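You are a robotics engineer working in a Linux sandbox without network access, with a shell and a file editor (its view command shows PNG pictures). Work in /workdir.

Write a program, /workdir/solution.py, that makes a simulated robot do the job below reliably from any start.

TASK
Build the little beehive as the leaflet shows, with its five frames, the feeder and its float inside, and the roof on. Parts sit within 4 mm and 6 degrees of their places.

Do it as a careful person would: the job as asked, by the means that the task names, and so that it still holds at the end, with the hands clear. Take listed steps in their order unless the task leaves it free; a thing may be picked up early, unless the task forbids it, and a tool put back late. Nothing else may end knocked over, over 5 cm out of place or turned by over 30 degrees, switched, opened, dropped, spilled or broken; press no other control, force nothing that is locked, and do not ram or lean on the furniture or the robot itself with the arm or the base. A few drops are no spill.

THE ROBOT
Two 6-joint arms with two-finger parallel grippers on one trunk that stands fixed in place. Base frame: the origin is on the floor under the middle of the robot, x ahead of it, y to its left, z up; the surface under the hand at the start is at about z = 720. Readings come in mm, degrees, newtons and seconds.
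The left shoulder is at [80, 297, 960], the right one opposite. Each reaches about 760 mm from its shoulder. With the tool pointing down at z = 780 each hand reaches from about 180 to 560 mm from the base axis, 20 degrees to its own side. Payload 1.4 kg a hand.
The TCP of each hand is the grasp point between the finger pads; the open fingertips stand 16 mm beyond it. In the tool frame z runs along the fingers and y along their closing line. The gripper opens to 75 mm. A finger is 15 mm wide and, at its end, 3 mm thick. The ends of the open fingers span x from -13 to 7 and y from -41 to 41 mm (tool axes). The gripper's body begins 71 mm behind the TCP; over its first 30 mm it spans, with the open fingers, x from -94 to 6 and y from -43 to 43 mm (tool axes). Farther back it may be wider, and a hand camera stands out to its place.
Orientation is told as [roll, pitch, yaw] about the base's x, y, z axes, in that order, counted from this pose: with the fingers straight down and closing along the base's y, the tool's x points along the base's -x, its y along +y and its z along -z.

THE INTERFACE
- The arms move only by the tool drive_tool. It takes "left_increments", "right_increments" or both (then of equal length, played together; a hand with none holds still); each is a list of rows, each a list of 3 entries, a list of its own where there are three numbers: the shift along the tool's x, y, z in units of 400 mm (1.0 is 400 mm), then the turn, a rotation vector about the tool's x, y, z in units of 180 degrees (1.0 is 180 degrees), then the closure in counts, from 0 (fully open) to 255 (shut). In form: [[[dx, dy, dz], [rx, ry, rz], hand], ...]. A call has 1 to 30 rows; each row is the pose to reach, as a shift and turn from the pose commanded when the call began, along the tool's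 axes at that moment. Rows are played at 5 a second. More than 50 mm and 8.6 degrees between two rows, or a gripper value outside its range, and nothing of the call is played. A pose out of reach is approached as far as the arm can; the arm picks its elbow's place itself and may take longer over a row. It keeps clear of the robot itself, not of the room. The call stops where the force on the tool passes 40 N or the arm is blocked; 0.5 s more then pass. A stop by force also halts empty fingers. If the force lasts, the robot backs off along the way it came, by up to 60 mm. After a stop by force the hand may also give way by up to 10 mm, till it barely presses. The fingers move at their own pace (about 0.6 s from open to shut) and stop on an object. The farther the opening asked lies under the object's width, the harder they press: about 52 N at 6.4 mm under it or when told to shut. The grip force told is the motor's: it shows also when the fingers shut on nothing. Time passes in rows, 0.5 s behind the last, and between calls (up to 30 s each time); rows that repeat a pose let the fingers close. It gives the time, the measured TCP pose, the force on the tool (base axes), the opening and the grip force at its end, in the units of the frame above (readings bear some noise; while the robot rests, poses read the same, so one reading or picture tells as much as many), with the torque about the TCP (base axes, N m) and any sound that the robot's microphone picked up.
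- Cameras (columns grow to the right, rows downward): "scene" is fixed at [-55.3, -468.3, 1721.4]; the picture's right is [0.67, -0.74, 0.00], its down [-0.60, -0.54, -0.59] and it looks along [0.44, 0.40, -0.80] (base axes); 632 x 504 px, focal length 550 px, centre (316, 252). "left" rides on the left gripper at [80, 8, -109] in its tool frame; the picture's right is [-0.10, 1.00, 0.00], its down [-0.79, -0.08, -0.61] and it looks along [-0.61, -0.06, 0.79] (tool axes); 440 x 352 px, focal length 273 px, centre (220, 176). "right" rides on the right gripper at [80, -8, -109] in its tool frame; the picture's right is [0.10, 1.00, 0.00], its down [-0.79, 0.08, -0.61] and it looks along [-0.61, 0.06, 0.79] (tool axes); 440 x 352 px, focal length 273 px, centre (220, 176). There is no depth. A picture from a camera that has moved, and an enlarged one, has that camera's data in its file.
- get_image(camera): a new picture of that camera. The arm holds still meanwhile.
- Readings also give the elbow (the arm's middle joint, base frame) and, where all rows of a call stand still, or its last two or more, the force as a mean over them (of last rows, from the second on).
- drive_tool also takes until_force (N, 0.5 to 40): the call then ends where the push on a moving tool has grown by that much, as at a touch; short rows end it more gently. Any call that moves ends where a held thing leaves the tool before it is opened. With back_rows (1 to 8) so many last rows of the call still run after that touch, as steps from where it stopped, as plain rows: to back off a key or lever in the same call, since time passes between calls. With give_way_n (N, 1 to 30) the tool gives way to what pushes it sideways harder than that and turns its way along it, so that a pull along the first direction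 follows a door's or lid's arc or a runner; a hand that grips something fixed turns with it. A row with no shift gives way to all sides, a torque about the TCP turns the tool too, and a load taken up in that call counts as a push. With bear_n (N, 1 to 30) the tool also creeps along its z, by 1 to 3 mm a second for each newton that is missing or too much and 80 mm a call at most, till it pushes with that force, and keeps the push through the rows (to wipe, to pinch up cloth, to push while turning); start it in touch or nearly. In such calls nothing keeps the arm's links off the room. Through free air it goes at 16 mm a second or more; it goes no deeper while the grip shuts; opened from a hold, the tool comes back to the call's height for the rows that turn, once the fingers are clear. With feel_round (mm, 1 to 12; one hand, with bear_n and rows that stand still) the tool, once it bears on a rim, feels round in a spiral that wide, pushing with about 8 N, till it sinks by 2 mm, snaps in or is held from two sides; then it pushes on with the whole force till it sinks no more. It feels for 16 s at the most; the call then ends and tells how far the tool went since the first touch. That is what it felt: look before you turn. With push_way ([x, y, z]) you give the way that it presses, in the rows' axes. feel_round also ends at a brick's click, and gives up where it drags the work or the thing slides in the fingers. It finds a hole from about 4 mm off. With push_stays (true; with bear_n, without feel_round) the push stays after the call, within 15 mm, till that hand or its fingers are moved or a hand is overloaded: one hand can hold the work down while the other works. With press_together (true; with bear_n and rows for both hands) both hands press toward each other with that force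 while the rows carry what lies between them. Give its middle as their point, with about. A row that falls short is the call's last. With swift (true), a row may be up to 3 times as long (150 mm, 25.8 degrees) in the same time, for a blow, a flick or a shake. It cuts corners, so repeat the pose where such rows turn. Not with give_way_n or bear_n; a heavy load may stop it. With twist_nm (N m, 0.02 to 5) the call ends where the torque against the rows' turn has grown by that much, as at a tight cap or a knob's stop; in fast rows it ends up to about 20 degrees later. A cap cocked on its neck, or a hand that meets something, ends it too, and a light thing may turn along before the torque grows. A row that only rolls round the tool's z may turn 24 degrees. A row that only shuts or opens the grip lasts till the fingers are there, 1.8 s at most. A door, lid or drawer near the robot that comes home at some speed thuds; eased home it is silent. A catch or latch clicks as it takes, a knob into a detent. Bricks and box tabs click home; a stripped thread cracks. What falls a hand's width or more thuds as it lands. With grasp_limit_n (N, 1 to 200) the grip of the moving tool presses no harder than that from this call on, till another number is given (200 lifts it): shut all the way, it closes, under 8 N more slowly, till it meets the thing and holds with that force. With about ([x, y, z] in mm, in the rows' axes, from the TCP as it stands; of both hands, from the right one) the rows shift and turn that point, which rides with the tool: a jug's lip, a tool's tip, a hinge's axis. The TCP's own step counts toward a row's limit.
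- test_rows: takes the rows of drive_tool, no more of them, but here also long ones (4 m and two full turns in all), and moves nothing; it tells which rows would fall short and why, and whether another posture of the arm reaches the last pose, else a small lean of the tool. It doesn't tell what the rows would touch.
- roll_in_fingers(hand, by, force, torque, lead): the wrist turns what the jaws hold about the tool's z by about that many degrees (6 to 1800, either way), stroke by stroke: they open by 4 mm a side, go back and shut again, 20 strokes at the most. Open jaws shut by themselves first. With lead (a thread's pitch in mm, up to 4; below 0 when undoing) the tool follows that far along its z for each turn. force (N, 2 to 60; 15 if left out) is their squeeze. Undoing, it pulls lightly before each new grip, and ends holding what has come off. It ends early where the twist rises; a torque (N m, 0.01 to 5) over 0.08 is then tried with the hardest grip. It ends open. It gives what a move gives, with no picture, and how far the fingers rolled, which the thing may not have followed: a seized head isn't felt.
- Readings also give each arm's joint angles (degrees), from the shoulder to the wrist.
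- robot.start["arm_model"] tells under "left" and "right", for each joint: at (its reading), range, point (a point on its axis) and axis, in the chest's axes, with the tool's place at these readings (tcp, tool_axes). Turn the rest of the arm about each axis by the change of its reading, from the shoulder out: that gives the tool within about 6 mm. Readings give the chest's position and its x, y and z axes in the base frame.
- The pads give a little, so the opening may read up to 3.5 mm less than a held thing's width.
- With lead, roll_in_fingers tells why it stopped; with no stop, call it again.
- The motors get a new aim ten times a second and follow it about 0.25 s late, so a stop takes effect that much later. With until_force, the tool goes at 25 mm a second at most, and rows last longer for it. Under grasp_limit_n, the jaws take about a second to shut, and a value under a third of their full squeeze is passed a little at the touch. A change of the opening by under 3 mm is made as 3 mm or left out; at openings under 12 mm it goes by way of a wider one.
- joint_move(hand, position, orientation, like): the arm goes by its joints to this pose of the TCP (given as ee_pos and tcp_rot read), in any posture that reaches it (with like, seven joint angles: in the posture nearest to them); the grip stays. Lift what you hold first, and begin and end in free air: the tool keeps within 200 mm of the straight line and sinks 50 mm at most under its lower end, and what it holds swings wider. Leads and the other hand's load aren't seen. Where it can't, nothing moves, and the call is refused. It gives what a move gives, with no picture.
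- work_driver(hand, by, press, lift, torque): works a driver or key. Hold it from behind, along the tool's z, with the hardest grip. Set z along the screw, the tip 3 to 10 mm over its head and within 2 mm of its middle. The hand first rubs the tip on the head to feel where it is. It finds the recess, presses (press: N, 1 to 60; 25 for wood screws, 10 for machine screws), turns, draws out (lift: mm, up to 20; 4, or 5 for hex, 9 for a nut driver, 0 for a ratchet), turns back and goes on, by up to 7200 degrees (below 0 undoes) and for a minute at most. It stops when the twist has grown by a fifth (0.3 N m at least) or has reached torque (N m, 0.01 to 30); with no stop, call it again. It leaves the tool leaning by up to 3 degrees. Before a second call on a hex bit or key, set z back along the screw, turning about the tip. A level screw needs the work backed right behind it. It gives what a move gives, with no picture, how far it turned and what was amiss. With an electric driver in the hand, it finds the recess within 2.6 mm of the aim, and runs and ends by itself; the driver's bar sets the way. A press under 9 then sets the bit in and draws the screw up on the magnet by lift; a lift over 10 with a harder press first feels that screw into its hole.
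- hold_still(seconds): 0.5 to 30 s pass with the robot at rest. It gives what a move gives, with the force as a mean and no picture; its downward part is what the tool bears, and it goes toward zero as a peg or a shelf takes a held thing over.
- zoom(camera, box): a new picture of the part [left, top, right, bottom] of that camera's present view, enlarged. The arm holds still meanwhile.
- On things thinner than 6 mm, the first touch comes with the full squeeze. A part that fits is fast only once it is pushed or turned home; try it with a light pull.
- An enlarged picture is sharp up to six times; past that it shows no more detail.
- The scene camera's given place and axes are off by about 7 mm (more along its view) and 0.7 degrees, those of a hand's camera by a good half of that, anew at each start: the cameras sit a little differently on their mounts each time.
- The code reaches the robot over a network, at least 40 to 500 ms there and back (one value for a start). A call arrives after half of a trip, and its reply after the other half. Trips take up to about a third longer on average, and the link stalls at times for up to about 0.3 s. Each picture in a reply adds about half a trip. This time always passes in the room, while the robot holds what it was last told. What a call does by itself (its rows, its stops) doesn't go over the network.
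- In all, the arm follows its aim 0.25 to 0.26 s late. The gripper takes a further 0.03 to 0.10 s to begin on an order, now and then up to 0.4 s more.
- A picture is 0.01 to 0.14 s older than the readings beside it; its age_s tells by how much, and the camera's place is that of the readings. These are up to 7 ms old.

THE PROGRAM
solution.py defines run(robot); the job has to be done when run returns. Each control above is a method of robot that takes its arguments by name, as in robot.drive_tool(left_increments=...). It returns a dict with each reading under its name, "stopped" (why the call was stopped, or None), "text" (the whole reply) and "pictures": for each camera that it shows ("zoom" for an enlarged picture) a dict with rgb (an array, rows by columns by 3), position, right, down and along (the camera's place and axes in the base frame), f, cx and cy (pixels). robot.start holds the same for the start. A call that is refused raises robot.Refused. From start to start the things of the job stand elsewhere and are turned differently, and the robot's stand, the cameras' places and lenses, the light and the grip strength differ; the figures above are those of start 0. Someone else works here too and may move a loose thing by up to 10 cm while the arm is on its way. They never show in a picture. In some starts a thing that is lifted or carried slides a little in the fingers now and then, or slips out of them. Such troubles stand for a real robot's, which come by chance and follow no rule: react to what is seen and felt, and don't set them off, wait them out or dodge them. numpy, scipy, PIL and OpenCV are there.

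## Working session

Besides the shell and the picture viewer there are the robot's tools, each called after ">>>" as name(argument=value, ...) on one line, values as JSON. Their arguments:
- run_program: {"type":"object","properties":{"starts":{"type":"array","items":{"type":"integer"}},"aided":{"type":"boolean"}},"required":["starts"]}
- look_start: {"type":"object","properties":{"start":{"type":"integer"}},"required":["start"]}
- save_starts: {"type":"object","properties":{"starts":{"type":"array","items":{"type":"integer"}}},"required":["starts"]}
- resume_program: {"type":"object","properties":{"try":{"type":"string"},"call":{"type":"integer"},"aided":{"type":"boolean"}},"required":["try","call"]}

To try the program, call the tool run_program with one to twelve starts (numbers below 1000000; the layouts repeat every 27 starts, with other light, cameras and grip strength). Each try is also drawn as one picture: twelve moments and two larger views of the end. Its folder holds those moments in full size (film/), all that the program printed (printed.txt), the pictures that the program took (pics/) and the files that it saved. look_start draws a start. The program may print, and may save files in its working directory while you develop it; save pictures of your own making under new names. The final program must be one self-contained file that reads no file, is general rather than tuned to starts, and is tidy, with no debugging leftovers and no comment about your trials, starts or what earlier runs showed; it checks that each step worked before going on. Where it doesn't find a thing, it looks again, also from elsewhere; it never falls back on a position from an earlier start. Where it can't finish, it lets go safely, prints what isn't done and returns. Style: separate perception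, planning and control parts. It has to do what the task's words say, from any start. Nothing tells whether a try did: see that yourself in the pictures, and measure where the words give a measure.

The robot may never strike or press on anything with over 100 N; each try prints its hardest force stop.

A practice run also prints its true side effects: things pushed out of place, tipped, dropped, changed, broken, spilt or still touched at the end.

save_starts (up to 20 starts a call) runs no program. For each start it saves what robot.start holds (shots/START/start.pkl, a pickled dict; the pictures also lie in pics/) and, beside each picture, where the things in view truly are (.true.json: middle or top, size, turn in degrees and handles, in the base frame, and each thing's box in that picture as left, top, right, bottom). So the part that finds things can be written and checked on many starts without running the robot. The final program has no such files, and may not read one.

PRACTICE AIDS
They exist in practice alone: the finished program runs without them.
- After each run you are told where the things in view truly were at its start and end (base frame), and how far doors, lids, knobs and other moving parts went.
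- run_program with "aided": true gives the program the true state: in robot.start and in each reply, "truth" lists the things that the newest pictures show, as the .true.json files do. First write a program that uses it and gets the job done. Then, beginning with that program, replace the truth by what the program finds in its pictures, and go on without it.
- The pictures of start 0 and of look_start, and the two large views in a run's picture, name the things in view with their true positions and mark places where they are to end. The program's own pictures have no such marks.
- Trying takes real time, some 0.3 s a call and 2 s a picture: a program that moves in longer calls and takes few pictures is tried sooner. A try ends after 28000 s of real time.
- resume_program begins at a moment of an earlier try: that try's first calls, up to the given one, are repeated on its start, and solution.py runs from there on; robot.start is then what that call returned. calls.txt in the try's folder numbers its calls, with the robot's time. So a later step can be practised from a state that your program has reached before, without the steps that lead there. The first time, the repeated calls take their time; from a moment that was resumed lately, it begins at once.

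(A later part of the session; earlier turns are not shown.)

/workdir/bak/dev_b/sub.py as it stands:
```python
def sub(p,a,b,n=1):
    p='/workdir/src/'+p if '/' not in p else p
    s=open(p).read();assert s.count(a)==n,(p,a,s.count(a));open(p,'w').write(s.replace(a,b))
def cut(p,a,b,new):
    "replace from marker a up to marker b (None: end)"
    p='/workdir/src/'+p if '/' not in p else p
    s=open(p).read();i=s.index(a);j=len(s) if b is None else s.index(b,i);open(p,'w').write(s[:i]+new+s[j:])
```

```bash
cd /workdir; cat src/m7_steps.py; cat src/m6_plan.py
```

```text
from m6_plan import *

# ======================================================================================
# Planning 2: the leaflet's steps, and which hand takes a part how
# ======================================================================================


class Grips:
    """Ways to hold a thing, as tool poses in its axes, each with a cost in degrees of slack.

    With a skew the open hand comes in rolled and turned by that much, and the thing yields as the fingers shut.
    With slant the hand comes and leaves along its fingers, else from straight above.
    A spot marks the middle of the fingertips; with shallow, their lowest corner.
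    """

    def __init__(self, width, opening, spots, offsets=(0,), yaws=(0, 180), leans=(-20, -10, 0, 8, 16, 24, 32, 40),
                 rolls=(0,), turns=(0,), slant=False, shallow=False):
        self.width, self.opening, self.shut, self.slant = width, opening, width - 1.4, slant
        self.held, self.open, self.costs = [], [], []
        for spot, offset, yaw, lean, roll, twist in itertools.product(spots, offsets, yaws, leans, rolls, turns):
            place = spot @ shift(offset, 0, shallow * 6.5 * abs(np.sin(lean * DEG))) @ turn("z", yaw)
            tool = turn("y", -lean) @ DOWN @ shift(0, 0, -16)
            self.held.append(place @ tool)
            self.open.append(place @ turn("z", twist) @ turn("x", roll) @ tool)
            self.costs.append(0.06 * abs(offset) + 0.05 * abs(lean) + 0.4 * abs(roll) + 0.2 * abs(twist))
        self.held, self.open, self.costs = np.array(self.held), np.array(self.open), np.array(self.costs)

    def back(self, tool, distance):
        return tool @ shift(0, 0, -distance) if self.slant else lifted(tool, distance)


class Step:
    """A part, its place in the hive's axes, and its way in.

    The part comes down from stroke above its entry, where it is let go. Rims are the heights above the entry
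    at which it meets a narrow opening, each with how exactly it must stand there; guides are the parts that make up
    that opening, and leeway (along the hive's x and y) is how much of their offset the part can make up for.
    A part that ends farther from its place than within is set in again.
    """

    def __init__(self, name, grips, place, stroke, rims, guides=(), leeway=(0, 0), entry=None, spins=(0, 180), within=3.3):
        self.name, self.grips, self.place, self.stroke, self.rims = name, grips, place, stroke, rims
        self.guides, self.leeway = guides, np.array(leeway)
        self.entry, self.spins, self.within = place if entry is None else entry, turn("z", spins), within

    def fitting(self):
        """For each spin and grip: whether the hand has room in the hive as built so far."""
        built = [(SHAPES["floor"], np.eye(4))] + [(SHAPES[KIND[step.name]], step.place) for step in STEPS[:STEPS.index(self)]]
        hand = hand_points(self.grips.shut)
        return np.array([[clearance(moved(self.entry @ spin @ tool, hand), built, 2) > -0.8 for tool in self.grips.held] for spin in self.spins])


def leaflet():
    across, back = turn("z", 90), turn("z", 180)
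    end_wall = Grips(10, 28, [shift(0, 0, 95)], (0, -20, 20))
    long_wall = Grips(10, 28, [shift(0, 0, 96)], (0, -25, 25, -50, 50))
    steps = [Step(f"end wall {k + 1}", end_wall, shift(x, 0, FLOOR_TOP) @ across, 125, [(WALL_HEIGHT, 1)])
             for k, x in enumerate((END_WALL_X, -END_WALL_X))]
    steps += [Step("back wall", long_wall, shift(0, LONG_WALL_Y, FLOOR_TOP), 125, [(WALL_HEIGHT, 1)], spins=[0], within=2.0),
              Step("front wall", long_wall, shift(0, -LONG_WALL_Y, FLOOR_TOP) @ back, 125, [(WALL_HEIGHT, 1)], spins=[0], within=2.0)]
    # There is no room for a finger between block and wall, so the block goes in leaning and rights itself.
    steps += [Step("entrance block", Grips(12, 32, [shift(0, 0, 21)], (0, -15, 15), leans=range(-32, 33, 8)), shift(0, -88.4, FLOOR_TOP),
                   25, [(6, 0.6)], entry=shift(0, -87.2, 26.8) @ turn("x", 26))]
    # A finger has hardly room between runner and wall, so the runner is let go just above its seat.
    runner, drop = Grips(3.8, 20, [shift(0, 0, 24)], (0, -30, 30), leans=(-16, -8, 0, 8, 16, 24, 32)), 2.5
    for k, (wall, y) in enumerate((("back wall", LONG_WALL_Y - SLOT_Y), ("front wall", SLOT_Y - LONG_WALL_Y))):
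        place = shift(0, y, FLOOR_TOP + SLOT_BOTTOM)
        steps += [Step(f"runner {k + 1}", runner, place, 45, [(LEDGE_TOP - SLOT_BOTTOM - drop, 1)], [wall], (0.3, 0), lifted(place, drop))]
    hung = FLOOR_TOP + SLOT_BOTTOM + NOTCH_BOTTOM - LUG_BOTTOM
    hanging = {"stroke": 114, "rims": [(FLOOR_TOP + LEDGE_TOP - hung, 2), (10, 1)], "guides": ["runner 1", "runner 2"], "leeway": (0.3, 0)}
    frame = Grips(14, 26, [shift(0, 0, 83)], (0, -15, 15))
    steps += [Step(f"frame {k + 1}", frame, shift(30 * k - 75, 0, hung) @ across, **hanging) for k in range(5)]
    steps += [Step("feeder", Grips(22, 34, [shift(0, 0, 80)], (0, -15, 15)), shift(75, 0, hung) @ across, **hanging)]
    # The fingers don't fit into the feeder, so the float is let go with its foot just inside the mouth.
    stick = Grips(12, 32, [shift(0, 0, 6.5)], (0, -20, 20), leans=range(-32, 33, 8), shallow=True)
    steps += [Step("float", stick, shift(75, 0, hung + 4.6) @ across, 28, [], ["feeder"], (0.5, 2), shift(75, 0, hung + 90.6) @ across)]
    battens = [shift(x, 0, 16) @ across for x in (-50, 50)]
    steps += [Step("crown board", Grips(13.6, 34, battens, (0, -20, 20, -40, 40)), shift(0, 0, POST_TOP - 5), 20, [(5, 1)], within=2.2),
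              Step("cork", Grips(34, 50, [shift(0, 0, 15.5)], yaws=range(0, 360, 30), leans=range(-24, 33, 8)), shift(0, 0, POST_TOP - 4.2),
                   40, [(10, 1)], ["crown board"], spins=range(0, 360, 90)),
              Step("roof", Grips(18, 38, [shift(0, 0, 54)]), shift(0, 0, 112.5), 52, [(23, 1.5)], ["crown board"])]
    return steps


STEPS = leaflet()
STEP = {step.name: step for step in STEPS}
# What hangs in the hive is checked again before the crown board covers it, and so is the board before the roof does.
ORDER = STEPS[:-3] + STEPS[7:-1] + [STEP["crown board"], STEP["roof"]]
HOVER, LEAST_SLACK = 40.0, 2.0
SWAY = 45.0  # the hand needs room this far along a leaning part's axis, at the same height, to push the part upright

# Where the shut fingertips stand beside a runner's teeth, and the gap that they leave to them.
BESIDE_RUNNER, RUNNER_GAP = Grips(0, 0, [shift(0, y, 24) for y in (-10, 10)], (0, -30, 30), leans=range(-16, 33, 8)), 4.0

# Grips that need only bring a part to a better spot on the bench.
ROUGH_GRIPS = {
    "entrance block": Grips(12, 38, [shift(0, 0, 16)], (0, -28, 28), leans=range(-30, 31, 15),
                            rolls=(0, -12, 12, -24, 24), turns=(0, -25, 25), slant=True),
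    "float": Grips(12, 34, [shift(0, 0, 6.5)], (0, -20, 20, -38, 38), leans=range(-30, 31, 15),
                   rolls=(0, -10, 10, -18, 18), turns=(0, -25, 25), slant=True),
    "cork": Grips(34, 48, [shift(0, 0, 14)], yaws=range(0, 360, 15), leans=range(-32, 41, 8), rolls=(0, -10, 10), slant=True),
    "crown board": Grips(13.6, 30, [shift(x, 0, z) @ turn("z", 90) for x in (-50, 50) for z in (17, 21)], (0, -45, 45), leans=(0, 20, 35),
                         rolls=(0, -13, 13, -26, 26), turns=(0, -15, 15)),
    "roof": Grips(18, 38, [shift(0, 0, z) for z in (55, 59)], leans=(0, 20, 35), rolls=(0, -10, 10, -20, 20), turns=(0, -15, 15)),
}


def slack_over(arm, tools, rise):
    """The slack that an arm has both at these tool poses and so far above them."""
    return np.minimum(arm.slack(tools), arm.slack(lifted(tools, rise)))


def slack_at(arm, entries, grasps, stroke):
    """The slack that an arm has both at a part's entry and at the start of its stroke."""
    return np.minimum(arm.slack(entries @ grasps), arm.slack(entries @ shift(0, 0, stroke) @ grasps))


def ease(slack):
    """How easy a move is; slack beyond a dozen degrees adds little."""
    return np.minimum(slack, 12 + 0.2 * (slack - 12))


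def grasps_at_hand(belief, thing, grips, gone=()):
    """For each hand that reaches the thing as it lies: which of the grips it can take, their slack and their cost."""
    for side, arm in belief.arms.items():
        tools = thing.pose @ grips.open
        slack = np.minimum(arm.slack(tools), arm.slack(grips.back(tools, HOVER)))
        cramped = thing.parent is not None and arm.slack(lifted(tools, thing.shape.bounds[1, 2] + 15)) < LEAST_SLACK
        space = Space(belief, side, grips.opening, ignore=gone).alone()
        ranked = [k for k in np.argsort(grips.costs - ease(slack)) if slack[k] > LEAST_SLACK]
        clear = (k for k in ranked if all(space.room(grips.back(tools[k], distance), 3) > 1.2 for distance in (0, HOVER, HOVER / 2)))
        free = list(itertools.islice(clear, 200))
        if free:
            yield side, np.array(free), slack[free], (grips.costs + 2.0 * cramped)[free]


class Transfer:
    """A hand, its grip of a part, how it steps aside in lifting, which target it goes to, and the tool's way there."""

    def __init__(self, side, grips, grip, sidestep, target, way):
        self.side, self.grips, self.grip, self.sidestep, self.target, self.way = side, grips, grip, sidestep, target, way
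        self.open, self.held = grips.open[grip], grips.held[grip]


def sidestep_for(belief, thing):
    """The least shift that takes a part, raised a little, out from under the platform."""
    skin = moved(lifted(thing.pose, 10), SKIN[thing.shape])
    others = [(other.shape, other.pose) for other in belief.known() if other is not thing]
    for far, bearing in itertools.product((0, 20, 40, 60, 85), (0, 45, -45, 90, -90)):
        offset = far * np.array([np.cos(bearing * DEG), np.sin(bearing * DEG), 0])
        if clearance(skin + offset + [0, 0, 90], TRUNK, 12) > 10 and (not far or clearance(skin + offset, others, 8) > 6):
            return shift(*offset)
    return np.eye(4)


def way_off(tool):
    """How the opened fingers are drawn off a part."""
    back = tool @ shift(0, 0, -10)
    return back, lifted(back, HOVER - 10)


def has_room(belief, side, thing, grips, goal, sway):
    """Whether the hand fits where it lets a part go, if only just in the hive, and can leave."""
    tight = Space(belief, side, grips.shut, ignore=belief.family(thing)).alone()
    wide = Space(belief, side, grips.opening, ignore=belief.family(thing) + belief.family(belief.things["floor"])).alone()
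    return all(tight.room(tool, 3) > -1.3 and all(wide.room(T, 6) > 4 for T in (lifted(tool, 5), *way_off(tool)))
               for tool in [goal] + [shift(*sway) @ goal] * bool(np.abs(sway).max() > 5))


def plan_transfer(belief, thing, grips, targets, target_costs, stroke, failed):
    """The easiest way to bring a thing down onto one of these poses (base frame), unlike the failed ones; or None."""
    options = []
    for side, free, slack, costs in grasps_at_hand(belief, thing, grips):
        for plan in failed:
            costs = costs + [6.0 * (plan.side == side and gap(plan.open, grips.open[grip])[1] < 13) for grip in free]
        both = np.minimum(slack, slack_at(belief.arms[side], targets[:, None], grips.held[free], stroke))
        merit = np.where(both > LEAST_SLACK, ease(both) - costs - target_costs[:, None], -np.inf)
        options += [(merit[target, k], side, free[k], target) for target in range(len(targets))
                    for k in np.argsort(-merit[target])[:max(3, 200 // len(targets))] if merit[target, k] > -np.inf]
    sidestep = sidestep_for(belief, thing)
    for _, side, grip, target in sorted(options, key=lambda option: -option[0])[:500]:
        start, goal = thing.pose @ grips.open[grip], targets[target] @ grips.held[grip]
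        raised, hover = sidestep @ grips.back(start, HOVER), targets[target] @ shift(0, 0, stroke) @ grips.held[grip]
        if belief.arms[side].slack(raised) > 0 and has_room(belief, side, thing, grips, goal, SWAY * targets[target, :2, 2]):
            way = Space(belief, side, grips.width, thing, grips.held[grip]).alone().route(raised, hover)
            if way is not None:
                return Transfer(side, grips, grip, sidestep, target, [start, raised] + way + [goal])
    return None
from m5_search import *

# ======================================================================================
# Planning 1: ways and viewpoints that are within reach and clear of everything
# ======================================================================================


def surface_points(shape, spacing):
    points = []
    for low, high in zip(shape.low, shape.high):
        grid = np.array(list(itertools.product(*(np.linspace(a, b, int(np.ceil((b - a) / spacing)) + 1) for a, b in zip(low, high)))))
        points.append(grid[((grid == low) | (grid == high)).any(1)])
    return np.concatenate(points)


FINGER_POINTS = {sign: surface_points(shape, 12) for sign, shape in FINGERS.items()}
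PALM_POINTS = surface_points(PALM, 18)
LINK_POINTS = {k: surface_points(LINKS[k], 30) for k in (2, 3)}
SKIN = {shape: surface_points(shape, 9) for shape in SHAPES.values()}


def hand_points(opening):
    return np.concatenate([PALM_POINTS] + [FINGER_POINTS[sign] + [0, sign * opening / 2, 0] for sign in (-1, 1)])


def clearance(points, shapes, most=40.0):
    """Least distance of the points from the shapes, up to most."""
    low, high = points.min(0), points.max(0)
    for shape, T in shapes:
        corners = moved(T, shape.corners)
        reach = max(most, 0)
        if (corners.min(0) < high + reach).all() and (corners.max(0) > low - reach).all():
            local = (points - T[:3, 3]) @ T[:3, :3]
            near = local[((local > shape.bounds[0] - reach) & (local < shape.bounds[1] + reach)).all(1)]
            if len(near):
                most = min(most, shape.distance(near).min())
    return most


def joint_way(side, start, goal):
    """Tool poses on the straight way in joint space, without the start."""
    a, b = joint_angles(side, start), joint_angles(side, goal)
    count = int(np.ceil(max(np.abs(b - a).max() / 4, gap(start, goal)[0] / 25, 1)))
    return [tool_at(side, a + (b - a) * k / count) for k in range(1, count)] + [goal]


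def highest(arm, tool, height):
    """The tool raised straight up to this height, as far as the arm reaches."""
    rises = np.arange(10, height - tool[2, 3] + 10, 10)
    return lifted(tool, max(itertools.takewhile(lambda rise: arm.slack(lifted(tool, rise)) > 2, rises), default=0))


def tucked(side, pan, roll=0.0):
    """The hand high and near the shoulder."""
    return tool_at(side, [pan, -5, 80, 75, 0, roll])


PARKED = {"left": tucked("left", 70), "right": tucked("right", -70)}
TABLE_TOP = (Shape([((-500, 1500), (-1500, 1500), (0, TABLE), "table")], []), np.eye(4))
UNSEEN = Shape([((-500, 1500), (-1500, 1500), (0, TABLE + 150), "table"), ((520, 1500), (-1500, 1500), (0, TABLE + 320), "table")], [])


def surroundings(belief):
    """The fixed things that the belief doesn't hold; the leaflet can't stand where a small part lies."""
    rack = belief.things["runner rack"]
    if rack.lost:
        return TRUNK[1:] + [(UNSEEN, np.eye(4))]
    small = [thing for thing in belief.known() if thing.name in SMALL and thing.parent is None]
    behind = max([0] + [thing.corners[:, 0].max() + 10 - rack.pose[0, 3] - BACKDROP.low[0, 0] for thing in small])
    return TRUNK[1:] + [(BACKDROP, rack.pose @ shift(behind))]


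class Space:
    """What one arm, with its opening and a load in a grasp, has to keep clear of."""

    ARM_GAP = 42.0  # the robot lets its arms come no nearer to each other than about this

    def __init__(self, belief, side, opening, load=None, grasp=None, ignore=()):
        self.side, self.arm = side, belief.arms[side]
        carried = [] if load is None else belief.family(load)
        self.fixed = [TABLE_TOP] + surroundings(belief)
        self.fixed += [(thing.shape, thing.pose) for thing in belief.known() if thing not in carried and thing not in ignore]
        self.other_arm = [part for arm in belief.arms.values() if arm is not self.arm for part in arm.shapes()]
        self.bare_hand = hand_points(opening)
        self.hand = np.concatenate([self.bare_hand] + [moved(inv(load.pose @ grasp) @ thing.pose, SKIN[thing.shape]) for thing in carried])

    def points(self, tool):
        links = link_poses(shift(*SHOULDER[self.side]), joint_angles(self.side, tool))
        return np.concatenate([moved(tool, self.hand)] + [moved(links[k], local) for k, local in LINK_POINTS.items()])

    def room(self, tool, most=40.0):
        points = self.points(tool)
        room = min(clearance(points, self.fixed, most), clearance(points, self.other_arm, most + self.ARM_GAP) - self.ARM_GAP)
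        if clearance(points[:len(self.hand)], TRUNK) < 40:  # the robot guards its trunk by where it reads its hand to be
            room = min(room, clearance(moved(self.arm.command_for(tool), self.bare_hand), TRUNK, most + 4) - 4)
        return room

    def alone(self):
        """The same space, once the other arm has made way."""
        self.other_arm = []
        return self

    def _is_clear(self, way, margin):
        """Whether the way keeps a margin, which may be small only straight above its two ends."""
        along = np.r_[0, np.cumsum([np.linalg.norm((b - a)[:2, 3]) + 2 * gap(a, b)[1] for a, b in zip(way, way[1:])])]
        needed = np.minimum(self.room(way[0], 5) + 0.15 * along, self.room(way[-1], 5) + 0.15 * (along[-1] - along))
        order = np.argsort(np.abs(along - along[-1] / 2))
        return all(self.room(way[k], margin + 1) > min(needed[k] - 1.5, margin) for k in order)

    def _tucked_near(self, tool):
        pan, *_, roll = joint_angles(self.side, tool)
        return tucked(self.side, max(pan, -55) if self.side == "left" else min(pan, 55), roll)

    def _detours(self, start, goal, persistent):
        """Poses to pass through, and the margin to keep: the plainest first, and in the end some at random."""
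        for height, tucks in ((0, 0), (900, 0), (940, 0), (990, 0), (990, 1), (990, 2), (990, 3), (0, 1), (0, 3)):
            up, down = highest(self.arm, start, height), highest(self.arm, goal, height)
            yield [up] + [self._tucked_near(T) for bit, T in ((1, up), (2, down)) if tucks & bit] + [down], 16
        up, down = highest(self.arm, start, 990), highest(self.arm, goal, 990)
        ends = joint_angles(self.side, np.array([up, down]))
        for pan, rest in ((1, 0), (0, 1), (0.5, 0), (0.5, 1), (1, 0.4)):
            yield [up, tool_at(self.side, ends[0] + (ends[1] - ends[0]) * np.r_[pan, [rest] * 5]), down], 16
        chance = np.random.default_rng(0)
        for _ in range(150 * persistent):
            up, down = (highest(self.arm, T, T[2, 3] + chance.uniform(0, 150)) for T in (start, goal))
            ends = joint_angles(self.side, np.array([up, down]))
            via = chance.dirichlet((1, 1)) @ ends + chance.normal((0, -10, -5, 0, 0, 0), 18)
            yield [up, tool_at(self.side, np.clip(via, JOINT_LOW + 8, JOINT_HIGH - 8)), down], 9

    def route(self, start, goal, persistent=False):
        """Tool poses from the start to the goal, or None."""
        for stops, margin in self._detours(start, goal, persistent):
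            way = [start] + between(start, stops[0], 20, 5)
            way += [T for a, b in zip(stops, stops[1:]) for T in joint_way(self.side, a, b)] + between(stops[-1], goal, 20, 5)
            if (slack(joint_angles(self.side, np.array(stops[1:-1]).reshape(-1, 4, 4))) > 0).all() and self._is_clear(way, margin):
                return way[1:]
        return None


def viewpoints(belief, side, target, distance, elevation, bearing=None):
    """Tool poses from which the hand camera sees the target past the fingers, the best suited first."""
    arm = belief.arms[side]
    toward = target - SHOULDER[side]
    yaw, lean, tilt, far = (g.ravel() for g in np.meshgrid(np.arctan2(toward[1], toward[0]) / DEG + np.arange(-105, 106, 15),
                                                           np.arange(-40, 61, 10), np.arange(-45, 46, 15), distance * np.array([0.8, 1, 1.2, 1.45])))
    tools = turn("z", yaw) @ turn("x", tilt) @ turn("y", -lean) @ DOWN
    rays = (tools @ arm.mount)[:, :3, :3] @ (np.array([0, -0.3, 1]) / np.hypot(0.3, 1))
    cameras = target - rays * far[:, None]
    tools[:, :3, 3] = cameras - (tools @ arm.mount)[:, :3, 3]
    room = arm.slack(tools)
    cost = np.abs(np.arcsin(-rays[:, 2]) / DEG - elevation) + 40 * np.abs(np.log(far / distance)) + 0.05 * np.abs(tilt) - 0.3 * np.minimum(room, 20)
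    if bearing is not None:
        cost += 0.5 * np.abs((np.arctan2(rays[:, 1], rays[:, 0]) / DEG - bearing + 180) % 360 - 180)
    in_sight = cast(TRUNK, target, -rays)[1] < 0
    # With the wrist close above the shoulder, the readings tell too little about the arm's posture.
    unfolded = np.linalg.norm((tools @ [-HAND_OFFSET, 0, -HAND, 1])[:, :2] - SHOULDER[side][:2], axis=1) > 70
    good = (room > 6) & in_sight & unfolded & (tools[:, 2, 3] > TABLE + 190)
    return tools[good][np.argsort(cost[good])]


def arm_shapes(side, tool, opening):
    """What an arm takes up at this tool pose."""
    links = link_poses(shift(*SHOULDER[side]), joint_angles(side, tool))
    return hand_shapes(tool, opening) + [(shape, links[k]) for k, shape in LINKS.items()]


class Stage:
    """A part in a hand at the poses where it matters most, as the other hand's camera would see it."""

    IN_FINGERS = spread((3, 0.3, 3), (0.3, 4, 0.3))

    def __init__(self, belief, side, thing, grasp, poses, opening):
        still = [(other.shape, other.pose) for other in belief.known() if thing not in other.line] + TRUNK
        self.shape, self.grasp, self.poses = thing.shape, grasp, poses
        self.scenes = [still + [(thing.shape, pose)] + arm_shapes(side, pose @ grasp, opening) for pose in poses]
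        self.middle = np.mean([moved(pose, thing.shape.middle) for pose in poses], axis=0)

    def vagueness(self, eye):
        """How unsure (mm) the part's corners stay when it is seen from this point."""
        every = max(1, len(self.shape.points) // 150)
        points, along = self.shape.points[::every], self.shape.along[::every]
        corners = np.concatenate([adjoint(shift(*-corner) @ self.grasp)[:3] for corner in self.shape.corners])
        total = 0.0
        for pose, shapes in zip(self.poses, self.scenes):
            rays = moved(pose, points) - eye
            across = np.cross(rays @ pose[:3, :3], along) / np.linalg.norm(rays, axis=1)[:, None]
            rows = np.c_[across, np.cross(points, across)][cast(shapes, eye, rays)[0] > 0.996] @ adjoint(self.grasp)
            cov = np.linalg.inv(np.diag(self.IN_FINGERS ** -2.0) + 0.3 * every * rows.T @ rows)
            total += np.sqrt(((corners @ cov) * corners).sum(1).max())
        return total / len(self.poses)
```

```bash
cd /workdir; cat dev/lab.py; cat dev/tl.py; cat dev/sub.py; cat dev/fake.py
```

```text
"harness for experiments: logs calls, saves overlays, checkpoints, records belief operations for offline replay"
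from dbg import *
import builtins,time,os,traceback,io
def log(*a):
    with open('log.txt' if LIVE[0] else '/dev/stdout','a') as o: print(ROBOT[0].n,*[' '.join('%.1f'%v for v in x) if isinstance(x,np.ndarray) else x for x in a],file=o)
builtins.log=log;builtins.tw=tw
from mc_build import *
import mc_build,mb_handle,sys
sys.modules['mb_build']=mc_build
mc_build.print=mb_handle.print=lambda *a:(log('PRINT',*a),LIVE[0] and builtins.print(ROBOT[0].n,*a))
READS=('head pan','joints allow','_mean force','stops so far','joints al','_ee_pos','_tcp_rot','_force:','_ft_torque','_grip_width','_joint','_elbow','time:','chest','truth')
class Logged:
    def __init__(s,robot): s.r=robot;s.n=0;s.start=robot.start;s.Refused=robot.Refused;s.truth=[];s.pics=0
    def __getattr__(s,k):
        f=getattr(s.r,k)
        def g(**a):
            s.n+=1;s.last=r=f(**a)
            if k=='drive_tool':
                s.truth=[];side='left' if 'left_increments' in a else 'right';extra=[l for l in r['text'].split('\n') if not any(w in l[:26] for w in READS) and l!=r['stopped']]
                with open('looks.txt','a') as o: print(s.n,'drive',side,len(a[side+'_increments']),r[side+'_ee_pos'],r[side+'_force'],r[side+'_grip_width'],r['stopped'] or '',extra,file=o)
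                if r['stopped'] or extra: log('!!',(r['stopped'] or '')[:110],extra)
            else: s.truth+=r.get('truth') or []
            return r
        return g
ROBOT=[None];DEPTH=[0];LIVE=[True]
class Names(pickle.Pickler):
    def persistent_id(s,o):
        if isinstance(o,Node): return ('node',o.name)
        if isinstance(o,ArmModel): return ('arm',o.name)
        if isinstance(o,Picture): return ('pic',o.camera.name,cv2.imencode('.png',np.ascontiguousarray(o.rgb),[cv2.IMWRITE_PNG_COMPRESSION,1])[1].tobytes(),o.focal,tuple(o.centre),tuple(o.table_colour))
TRUE={'floor':'hive floor','end wall':'hive end wall','back wall':'hive back wall','front wall':'hive front wall','runner':'notched runner','frame':'comb frame','feeder':'syrup feeder','float':'feeder float','cork':'feed hole cork','roof':'hive roof'}
def true_error(belief,thing,truth):
    "estimated minus true place of the thing's middle in the hive, in the thing's axes"
    F=[u for u in truth if u['name']=='hive floor'];c=[np.array(u['centre']) for u in truth if u['name']==TRUE.get(KIND[thing.name],thing.name)]
    if not F or not c: return None
    fl=belief.things['floor'];T=on_table(*F[0]['centre'][:2],F[0]['yaw'])@shift(0,19.1,0);L=inv(fl.pose)@thing.pose
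    e=min((moved(L,thing.shape.middle)-moved(inv(T),p) for p in c),key=np.linalg.norm)
    return e@L[:3,:3] if np.linalg.norm(e)<25 else None
LASTF=[]
def true_place(B,s,truth):
    "true offset of a part from its place, in the hive's axes"
    F=[u for u in truth if u['name']=='hive floor'];c=[u for u in truth if u['name']==TRUE.get(KIND[s.name],s.name)]
    F=F or LASTF;LASTF[:]=F[:1]
    if not F or not c: return None
    T=on_table(*F[0]['centre'][:2],F[0]['yaw'])@shift(0,19.1,0);m=moved(s.place,(0,0,14) if s.name=='crown board' else SHAPES[KIND[s.name]].middle)
    u=min(c,key=lambda u:np.linalg.norm(moved(inv(T),u['centre'])-m))
    return np.r_[moved(inv(T),u['centre'])-m,(u['yaw']-F[0]['yaw']+45)%90-45,u['tilt']]
def pictures_seen(eyes,sight):
    n=ROBOT[0].n;os.makedirs('ov',exist_ok=True)
    f=sight
    for k,P in enumerate(f.pictures):
        m=n-len(f.pictures)+1+k
        cv2.imwrite(f'ov/{m:04d}.jpg',overlay(f,P,1.5 if P.size[0]<500 else 1.0444)[...,::-1],[cv2.IMWRITE_JPEG_QUALITY,90])
        with open('looks.txt','a') as o: print(m,P.camera.name,round(P.focal),' '.join(f'{t.name}:{q/c:.2f}/{c:.0f}' for t,q,c in zip(f.things,f.found[k],f.count[k]) if c>5),file=o)
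def recorded(cls,name):
    f=getattr(cls,name)
    def g(self,*a,**k):
        top=LIVE[0] and ROBOT[0] and not DEPTH[0]
        if top:
            with open('ops.bin','ab') as o: Names(o).dump((ROBOT[0].n,cls.__name__,name,a,k,ROBOT[0].truth if name in('explain','choose') else None))
        DEPTH[0]+=1
        try: r=f(self,*a,**k)
        finally: DEPTH[0]-=1
        if top and name=='explain' and OVERLAYS[0]: pictures_seen(self,r)
        if top and name=='choose' and OVERLAYS[0]: s=self.belief.snapshot();pictures_seen(self,Fit(self.belief,a[0]));self.belief.restore(s)
        return r
    setattr(cls,name,g)
OVERLAYS=[True]
for n in 'put lose loosen loosen_alike attach observe arm_moved reverse'.split(): recorded(Belief,n)
for n in 'explain find loosen settle_front choose measure_platform'.split(): recorded(Eyes,n)
def blame(b,sp,tool,full=False):
    pts=sp.points(tool);name=lambda f:next((t.name for t in b.things.values() if t.shape is f[0] and np.allclose(t.pose,f[1])),{id(POSTS):'posts',id(BACKDROP):'backdrop',id(TABLE_TOP[0]):'table'}.get(id(f[0]),'arm'))
    r,f=min(((clearance(pts,[f],30),f) for f in sp.fixed+sp.other_arm),key=lambda x:x[0]);k=f[0].distance(moved(inv(f[1]),pts)).argmin()
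    return name(f)+('/hand' if k<len(sp.bare_hand) else '/load' if k<len(sp.hand) else '/link')+(' %.1f at %s'%(r,moved(inv(tool),pts[k]).round()) if full else '')
def start_no(): return int(os.getcwd().split('start')[-1].split('_')[0])
def wire(B,r):
    for o in (B.eyes,*B.hands.values()): o.robot=r
def save(B,name):
    r=ROBOT[0];wire(B,None);pickle.dump((r.n,B),open(f'cp{r.n}.pkl','wb'));wire(B,r);log('==',name,'t=%.0f'%(time.time()-T0[0]))
def folder(run):
    "run: 23 or '23.4' (run.start)"
    a=str(run).split('.');return sorted(glob.glob('/workdir/runs/%03d_start%s'%(int(a[0]),a[1] if a[1:] else '*')))[0]
def checkpoint(run,call):
    n,B=pickle.load(open(folder(run)+'/cp%d.pkl'%call,'rb'))
    for t in B.belief.things.values(): t.shape=PLATFORM if t.name=='platform' else SHAPES[KIND.get(t.name,t.name)]
    return B
def load(robot,path):
    B=checkpoint(*path);r=ROBOT[0]=Logged(robot);r.n=path[1];wire(B,r);T0[0]=time.time()
    return B
T0=[time.time()]
def begin(robot,resume=None):
    if resume: return load(robot,resume)
    B=Builder(Logged(robot));ROBOT[0]=B.eyes.robot;save(B,'start');B.scout.survey()
    L=true_layout(start_no())
    log('survey',' '.join('%s %.0f/%.0f;'%(n,gap(L[n],B.belief.things[n].pose)[0],(yaw_of(inv(L[n])@B.belief.things[n].pose)+(90 if n!='floor' else 180))%(180 if n!='floor' else 360)-(90 if n!='floor' else 180)) for n in L))
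    return B
def main(robot,resume=None,until=None):
    B=begin(robot,resume)
    for k,s in enumerate(ORDER):
        again=s in ORDER[:k]
        if resume and s.name in B.placed and not again: continue
        if not again: save(B,s.name)
        if s.name==until: break
        try: B.do(s)
        except Exception as e:
            log(traceback.format_exc());print(ROBOT[0].n,'FAILED',s.name,repr(e));save(B,'failed')
            for c in ('scene','left','right'): B.eyes.explain([B.eyes.take(c)])
            return
        if not again: log('TRUE',s.name,true_place(B,s,ROBOT[0].truth))
    B.leave()
    print('done')
    return B
"tl.py RUN word [first last] [base]: true poses (hive axes) of things whose name has the word, when they change"
from lab import *
class U(pickle.Unpickler):
    def persistent_load(s,p): return None
def truths(run):
    o=open(folder(run)+'/ops.bin','rb')
    while True:
        try: n,cls,name,a,k,truth=U(o).load()
        except EOFError: return
        if truth: yield n,truth
if __name__=='__main__':
  for run in sys.argv[1].split(','):
    lim=[int(x) for x in sys.argv[3:] if x.isdigit()] or [0,10**9];last=[];F=None;out=[];base='base' in sys.argv
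    for n,truth in truths(run):
        F=([u for u in truth if u['name']=='hive floor'] or [F])[0]
        if not lim[0]<=n<=lim[1] or F is None: continue
        T=np.eye(4) if base else on_table(*F['centre'][:2],F['yaw'])@shift(0,19.1,0)
        for u in truth:
            p=moved(inv(T),u['centre'])
            if sys.argv[2] in u['name'] and (base or np.abs(p[:2]).max()<200):
                v=np.r_[p,(u['yaw']-(0 if base else F['yaw'])+90)%180-90,u['tilt']];near=[k for k,w in enumerate(last) if np.linalg.norm(w[:3]-p)<12]
                if near and np.abs(last[near[0]]-v).max()<1.6: continue
                if near: last[near[0]]=v
                else: last.append(v)
                out.append('%d:(%.0f %.0f %.0f y%.0f t%.0f)'%(n,*v))
    print(run,*out)
def sub(p,a,b,n=1):
    p='/workdir/src/'+p.removesuffix('.py')+'.py' if '/' not in p else p
    s=open(p).read();assert s.count(a)==n,(p,a,s.count(a));open(p,'w').write(s.replace(a,b))
def cut(p,a,b,new):
    "replace from marker a up to marker b (None: end)"
    p='/workdir/src/'+p.removesuffix('.py')+'.py' if '/' not in p else p
    s=open(p).read();i=s.index(a);j=len(s) if b is None else s.index(b,i);open(p,'w').write(s[:i]+new+s[j:])
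"fake.py 'seeds': whole job on a kinematic robot with perfect sight; seeds <14 are real layouts, others mixed at random"
from lab import *
import m5_search,m9_hand
LAY={0:(475,370,(484,187,179),(434,-365,111),(557,755,158),(309,352,83),(348,-11,87),(317,80)),
1:(525,220,(493,47,-81),(501,-523,0),(494,624,47),(337,242,118),(354,-188,128),(379,-272)),
2:(475,370,(422,183,97),(467,-373,83),(513,765,152),(291,600,76),(291,-266,68),(279,21)),
3:(425,320,(405,141,170),(469,-437,159),(574,742,25),(230,274,112),(276,-260,18),(224,-64)),
4:(425,320,(440,144,-95),(507,-397,149),(474,719,162),(240,375,27),(282,-68,34),(243,-163)),
5:(375,170,(312,15,-86),(446,-585,10),(442,559,63),(193,360,149),(247,-288,90),(489,-77)),
7:(475,170,(466,-29,178),(459,-542,93),(500,566,128),(296,374,107),(285,4,83),(375,-320)),
8:(375,220,(419,46,-100),(261,-518,100),(373,632,35),(186,230,114),(215,-296,151),(189,-32)),
10:(525,220,(539,45,-83),(533,-466,173),(456,598,8),(321,324,87),(335,-220,65),(343,103)),
11:(475,270,(470,98,-95),(393,-457,67),(458,654,38),(276,157,50),(378,-124,101),(311,-133)),
12:(425,320,(377,170,-18),(428,-424,152),(415,719,64),(255,539,88),(319,-147,-1),(294,-18)),
13:(375,320,(372,140,-88),(400,-424,116),(331,718,96),(205,145,99),(262,-97,132),(232,-186))}
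def lay_out(b,seed):
    rng=np.random.default_rng(seed);K=list(LAY)
    X,Y=LAY[seed][:2] if seed in LAY else (rng.choice([375,375,425,475,525]),rng.choice([170,220,270,320,370]))
    put=lambda n,*p:b.put(b.things[n],None,on_table(*p),spread(.1,.1))
    put('runner rack',X,Y);put('wall rack',X,Y+83.1);put('frame rack',X+30,Y-342.3)
    for j,n in enumerate(LOOSE):
        for _ in range(999):
            if seed in LAY: put(n,*LAY[seed][2+j]);break
            L=LAY[rng.choice(K)];p=L[2+j];b.things[n].lost=True;O=bystanders(b,None);s=(6,6) if n=='floor' else (10,40)
            put(n,p[0]-L[0]+X+rng.normal()*s[0],p[1]-L[1]+Y+rng.normal()*s[1],p[2]+rng.normal()*3+180*rng.integers(2) if n=='floor' else rng.uniform(0,180))
            P=moved(b.things[n].pose,SKIN[b.things[n].shape])[:,:2]
            if min(ground_distance(P,o).min() for o in O)>(3 if n=='floor' else 20) and b.things[n].middle[0]>max(182,X-206) and P[:,0].min()>X-245 and (n=='floor' or min(np.linalg.norm(b.things[n].middle[:2]-SHOULDER[k][:2]) for k in SIDES)<685): break
    return X,Y
class FakeFit:
    pictures=[None]
    def denies(s,t): return False
    def shows(s,t): return True
    def seen(s,t): return .9,99
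class Fake:
    class Refused(Exception): pass
    def __init__(s,start): s.start=start;s.n=0;s.cmd={k:tool_reading(start,k) for k in SIDES};s.open={k:75. for k in SIDES};s.truth=[];s.hits={}
    def drive_tool(s,**a):
        s.n+=1;side='left' if 'left_increments' in a else 'right';rows=a[side+'_increments'];c0=last=s.cmd[side];b=s.B.belief;arm=b.arms[side];h=s.B.hands[side];old=arm.reading
        assert 1<=len(rows)<=30
        for r in rows:
            T=c0@step(np.r_[np.array(r[0])*400,np.array(r[1])*np.pi]);d,an=gap(last,T);assert d<50 and an<8.6,(d,an);last=T
            if d>1:
                arm.reading=T;arm.refresh();sp=h.space();sl=slack(joint_angles(side,T))
                if sl<-.5: s.hit('limit',sl)
                if clearance(moved(T,sp.bare_hand),TRUNK,5)<0: s.hit('body',clearance(moved(T,sp.bare_hand),TRUNK,5))
                if clearance(sp.points(arm.pose),sp.other_arm,50)<47: s.hit('ARM',clearance(sp.points(arm.pose),sp.other_arm,50)-47)
                if h.load is not None and h.load.corners[:,2].min()<TABLE+3 and room_to_ends(b,h.load.corners)<5: s.hit('END',room_to_ends(b,h.load.corners))
                if not(h.closure==255 and h.load is None):
                    v=sp.room(arm.pose,1) if h.load is None else min(clearance(sp.points(arm.pose),sp.fixed[1:],1)+(0 if d>15 else 30),clearance(sp.points(arm.pose),sp.other_arm,1))
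                    if v<-2.5: s.hit(blame(b,sp,arm.pose),v)
        s.cmd[side]=arm.reading=last;arm.refresh();want=75*(1-rows[-1][2]/255)
        if h.load is not None and want<1: want=s.open[side]
        elif want<1:
            K=b.known();w=s.open[side]/2;sh=[(t.shape,t.pose) for t in K];P=[[moved(arm.pose,(x,g*w,z)) for x in(-5,0,5) for z in(2,8,12,15)] for g in(-1,1)]
            want=max(0,2*w-sum(min(cast(sh,p,-g*arm.pose[None,:3,1])[0][0] for p in Q) for g,Q in zip((-1,1),P))-.8)
            if want>2 and s.plan_w: want=s.plan_w-.8
        arm.reading=old;arm.refresh();s.open[side]=want
        R=(last@inv(DOWN))[:3,:3];rpy=np.array([np.arctan2(R[2,1],R[2,2]),-np.arcsin(R[2,0]),np.arctan2(R[1,0],R[0,0])])/DEG
        return {side+'_ee_pos':last[:3,3],side+'_tcp_rot':rpy,side+'_grip_width':want,'stopped':None,'text':''}
    def hit(s,k,v):
        if k=='backdrop/load' and s.step in('roof','crown board') and v>-25: return
        if s.step.startswith('runner') and 'wall/hand' in k and v>-3.6: return
        key=(k,s.step,*[f.name for f in traceback.extract_stack() if 'src' in f.filename][-5:-2]);s.hits[key]=min(s.hits.get(key,0),round(float(v)))
def choose(s,p,t,g): s.belief.put(t,*g[0]);return True,True
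Eyes.take=lambda *a,**k:None;Eyes.explain=lambda *a,**k:FakeFit();Eyes.choose=choose
_grasp=Handler.grasp
def grasp(s,hand,thing,tool,grips): hand.robot.plan_w=grips.width;_grasp(s,hand,thing,tool,grips);hand.robot.plan_w=0
Handler.grasp=grasp
def setup(seed):
    LIVE[0]=False;st=list(LAY)[seed%len(LAY)] if seed not in LAY else seed
    r=ROBOT[0]=Fake(pickle.load(open(f'/workdir/shots/{st}/start.pkl','rb')));B=r.B=Builder(r);r.plan_w=0;r.step=''
    fs=sorted(glob.glob('/workdir/runs/02[34]_start%d/cp*.pkl'%st),key=lambda f:int(f.split('cp')[-1][:-4]));old=pickle.load(open(fs[1],'rb'))[1].belief
    for k in SIDES:
        a=B.belief.arms[k];a.errors=old.arms[k].errors;a.base.local=old.arms[k].base.local;r.cmd[k]=a.reading=B.hands[k].command=a.command_for(PARKED[k]);a.refresh()
    return B,r,lay_out(B.belief,seed)
def job(seed,verbose=False):
    B,r,XY=setup(seed);out=[];t0=time.time();b=B.belief
    def lg(*a):
        if verbose and a[0] not in('reach','align','pushed','down','in hand','placed'): log(*a)
        if a[0] in('PRINT','aside') or a[0]=='site' and a[1]>1: out.append('%s[%s]'%(r.step[:7],' '.join(str(x.round().astype(int)) if isinstance(x,np.ndarray) else str(x) for x in a[a[0]=='PRINT':] if x is not None and not isinstance(x,list))))
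    builtins.log=lg;mc_build.print=mb_handle.print=lambda *a:lg('PRINT',*a);ok='ok'
    for s in STEPS:
        r.step=s.name
        try: B.do(s)
        except Trouble as e: wire(B,None);pickle.dump(B,open(f'/tmp/fail{seed}.pkl','wb'));ok='FAIL %s %s'%(s.name,np.r_[b.things[s.name].pose[:2,3],yaw_of(b.things[s.name].pose)].round());break
    out=[o for k,o in enumerate(out) if o not in out[:k]]
    print(seed,ok,'%d,%d'%XY,'%.0fs'%(time.time()-t0),r.n,*(out if ok!='ok' or verbose or r.hits or 'all' in sys.argv else [o for o in out if 'site' not in o and 'aside ' not in o]),r.hits or '',flush=True)
    return B
if __name__=='__main__':
    for seed in eval(sys.argv[1]): job(seed,'v' in sys.argv)
```

```bash
cd /workdir/runs; grep -n -E "^(34[3-9]|35[0-2]) " 041_start114/looks.txt | cut -c1-260; echo; grep -E "^(38[2-9]) " 041_start118/looks.txt | cut -c1-260; echo; grep -E "^(34[5-9]|35[0-1])" 041_start114/calls.txt | cut -c1-400; cat 041_start114/log.txt | awk '$1>=250 && $1<=460' | grep -v -E "reach|align|in hand" | cut -c1-200
```

```text
342:343 drive left 3 [290.6, 95.5, 851.4] [-1.1, 0.4, 1.9] 9.4  []
343:344 drive left 25 [237.3, 135.8, 851.5] [0.8, -3.8, 6.4] 9.4  []
344:345 drive left 3 [237.5, 135.8, 851.8] [1.4, -1.3, 0.2] 22.3  ["left hand out of reach, approached as far as the arm can: row 1 (row 1: the arm can't take that pose from this posture; short by 0.0 mm and 4.0 degrees)"]
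345:346 drive left 4 [237.4, 136.3, 889.9] [0.0, -0.4, -1.8] 22.3  []
346:347 left camera 273 back wall:0.93/16 front wall:0.84/276 end wall 1:0.93/6 end wall 2:0.82/83 frame 1:0.82/11 frame 2:0.92/22 frame 3:0.91/33 frame 4:0.91/30 floor:0.85/109 float:0.89/33 cork:0.92/15
347:348 drive left 29 [131.2, 593.0, 1110.8] [-1.0, -2.8, -3.5] 22.3  []
348:349 drive left 30 [239.8, 133.0, 893.8] [1.2, -1.3, 0.6] 22.3  []
349:350 left camera 273 front wall:0.85/279 end wall 2:0.87/81 frame 1:0.75/14 frame 2:0.90/15 frame 3:0.90/35 frame 4:0.91/23 floor:0.76/117 float:0.89/33 cork:0.91/13
350:351 drive left 2 [238.1, 132.8, 877.8] [-0.6, 1.0, 0.2] 22.3  []
351:352 drive left 5 [238.1, 133.5, 852.0] [-0.8, -0.4, 2.0] 22.3  []

382 drive left 3 [417.0, 116.0, 845.1] [-2.5, 12.0, 3.8] 23.0  []
383 drive left 4 [407.2, 105.6, 875.5] [-1.4, 5.6, -4.5] 22.3  []
384 left camera 273 wall rack:0.89/26 back wall:0.42/252 front wall:0.26/105 end wall 1:0.11/13 end wall 2:0.08/66 runner rack:0.82/46 runner 1:0.47/107 runner 2:0.13/21 frame 1:0.02/8 frame 2:0.53/8 frame 3:0.48/14 frame 4:0.81/13 frame 5:0.76/6 floor:0.03/17
385 drive left 10 [408.9, 92.0, 995.2] [-0.3, -0.9, -3.0] 22.1  []
386 drive left 23 [227.4, 604.7, 1067.8] [0.5, 1.0, -2.1] 22.1  []
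387 drive left 3 [227.1, 605.0, 1068.3] [1.1, 1.1, -0.9] 43.9  []
388 drive left 23 [351.4, 153.9, 877.2] [-0.7, 0.7, 1.0] 43.9  []
389 left camera 273 wall rack:0.93/59 runner rack:0.79/61 frame rack:0.06/23 frame 1:0.03/62 frame 2:0.24/33 frame 3:0.67/24 frame 4:0.78/11 cork:0.17/33

345 632.3 s drive_tool
346 633.8 s drive_tool
347 634.0 s get_image
348 642.1 s drive_tool
349 658.0 s drive_tool
350 658.2 s get_image
351 659.4 s drive_tool
251 down 0.0 0.4 -0.1 0.1 0.1 0.0
255 choose front wall 0.73/834 0.74/829
255 placed 0.2 0.3 -0.1 0.0 0.0 -0.1
255 TRUE front wall -0.0 0.4 -0.2 0.0 0.0
255 == entrance block t=586
255 site 1 333.3 199.0 -139.0 []
255 aside entrance block right 330 288.0 -225.0
273 PRINT no way to bring the entrance block to its place
274 site 5 348.3 159.0 -169.0 []
286 slid end wall 1 0.3 -7.8 0.0 0.0 0.0 4.0
286 aside entrance block right 315 288.0 -175.0
303 PRINT no way to bring the entrance block to its place
304 site 13 316.5 206.5 75.0 []
318 slid end wall 2 -3.8 4.7 0.0 0.0 -0.0 4.7
318 aside entrance block right 15 288.0 -225.0
335 PRINT no way to bring the entrance block to its place
336 site 6 326.0 194.1 29.7 []
347 slid end wall 2 1.5 2.2 0.0 -0.0 0.0 5.0
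347 aside entrance block right 315 288.0 -175.0
348 PRINT the left hand didn't get where it was sent: it fell short
348 site 2 326.2 186.7 24.7 []
358 slid end wall 2 1.4 4.7 0.0 -0.0 0.0 3.8
358 aside entrance block right 315 288.0 -175.0
375 PRINT no way to bring the entrance block to its place
376 site 18 310.5 151.6 178.5 []
391 slid end wall 2 -3.6 -6.6 -0.0 0.0 0.0 -2.1
391 aside entrance block right 15 288.0 -225.0
408 plan entrance block left 34
443 pushed -0.6 0.2 0.5 0.0 0.2 -0.0
449 choose entrance block 0.86/76 0.55/82
449 placed 0.1 0.8 0.1 0.6 0.1 -0.0
449 TRUE entrance block 0.8 1.2 0.3 0.0 0.0
449 == runner 1 t=1188
449 plan runner 1 left 4
450 watch right 0.59 best 0.58 scene 1.05
```

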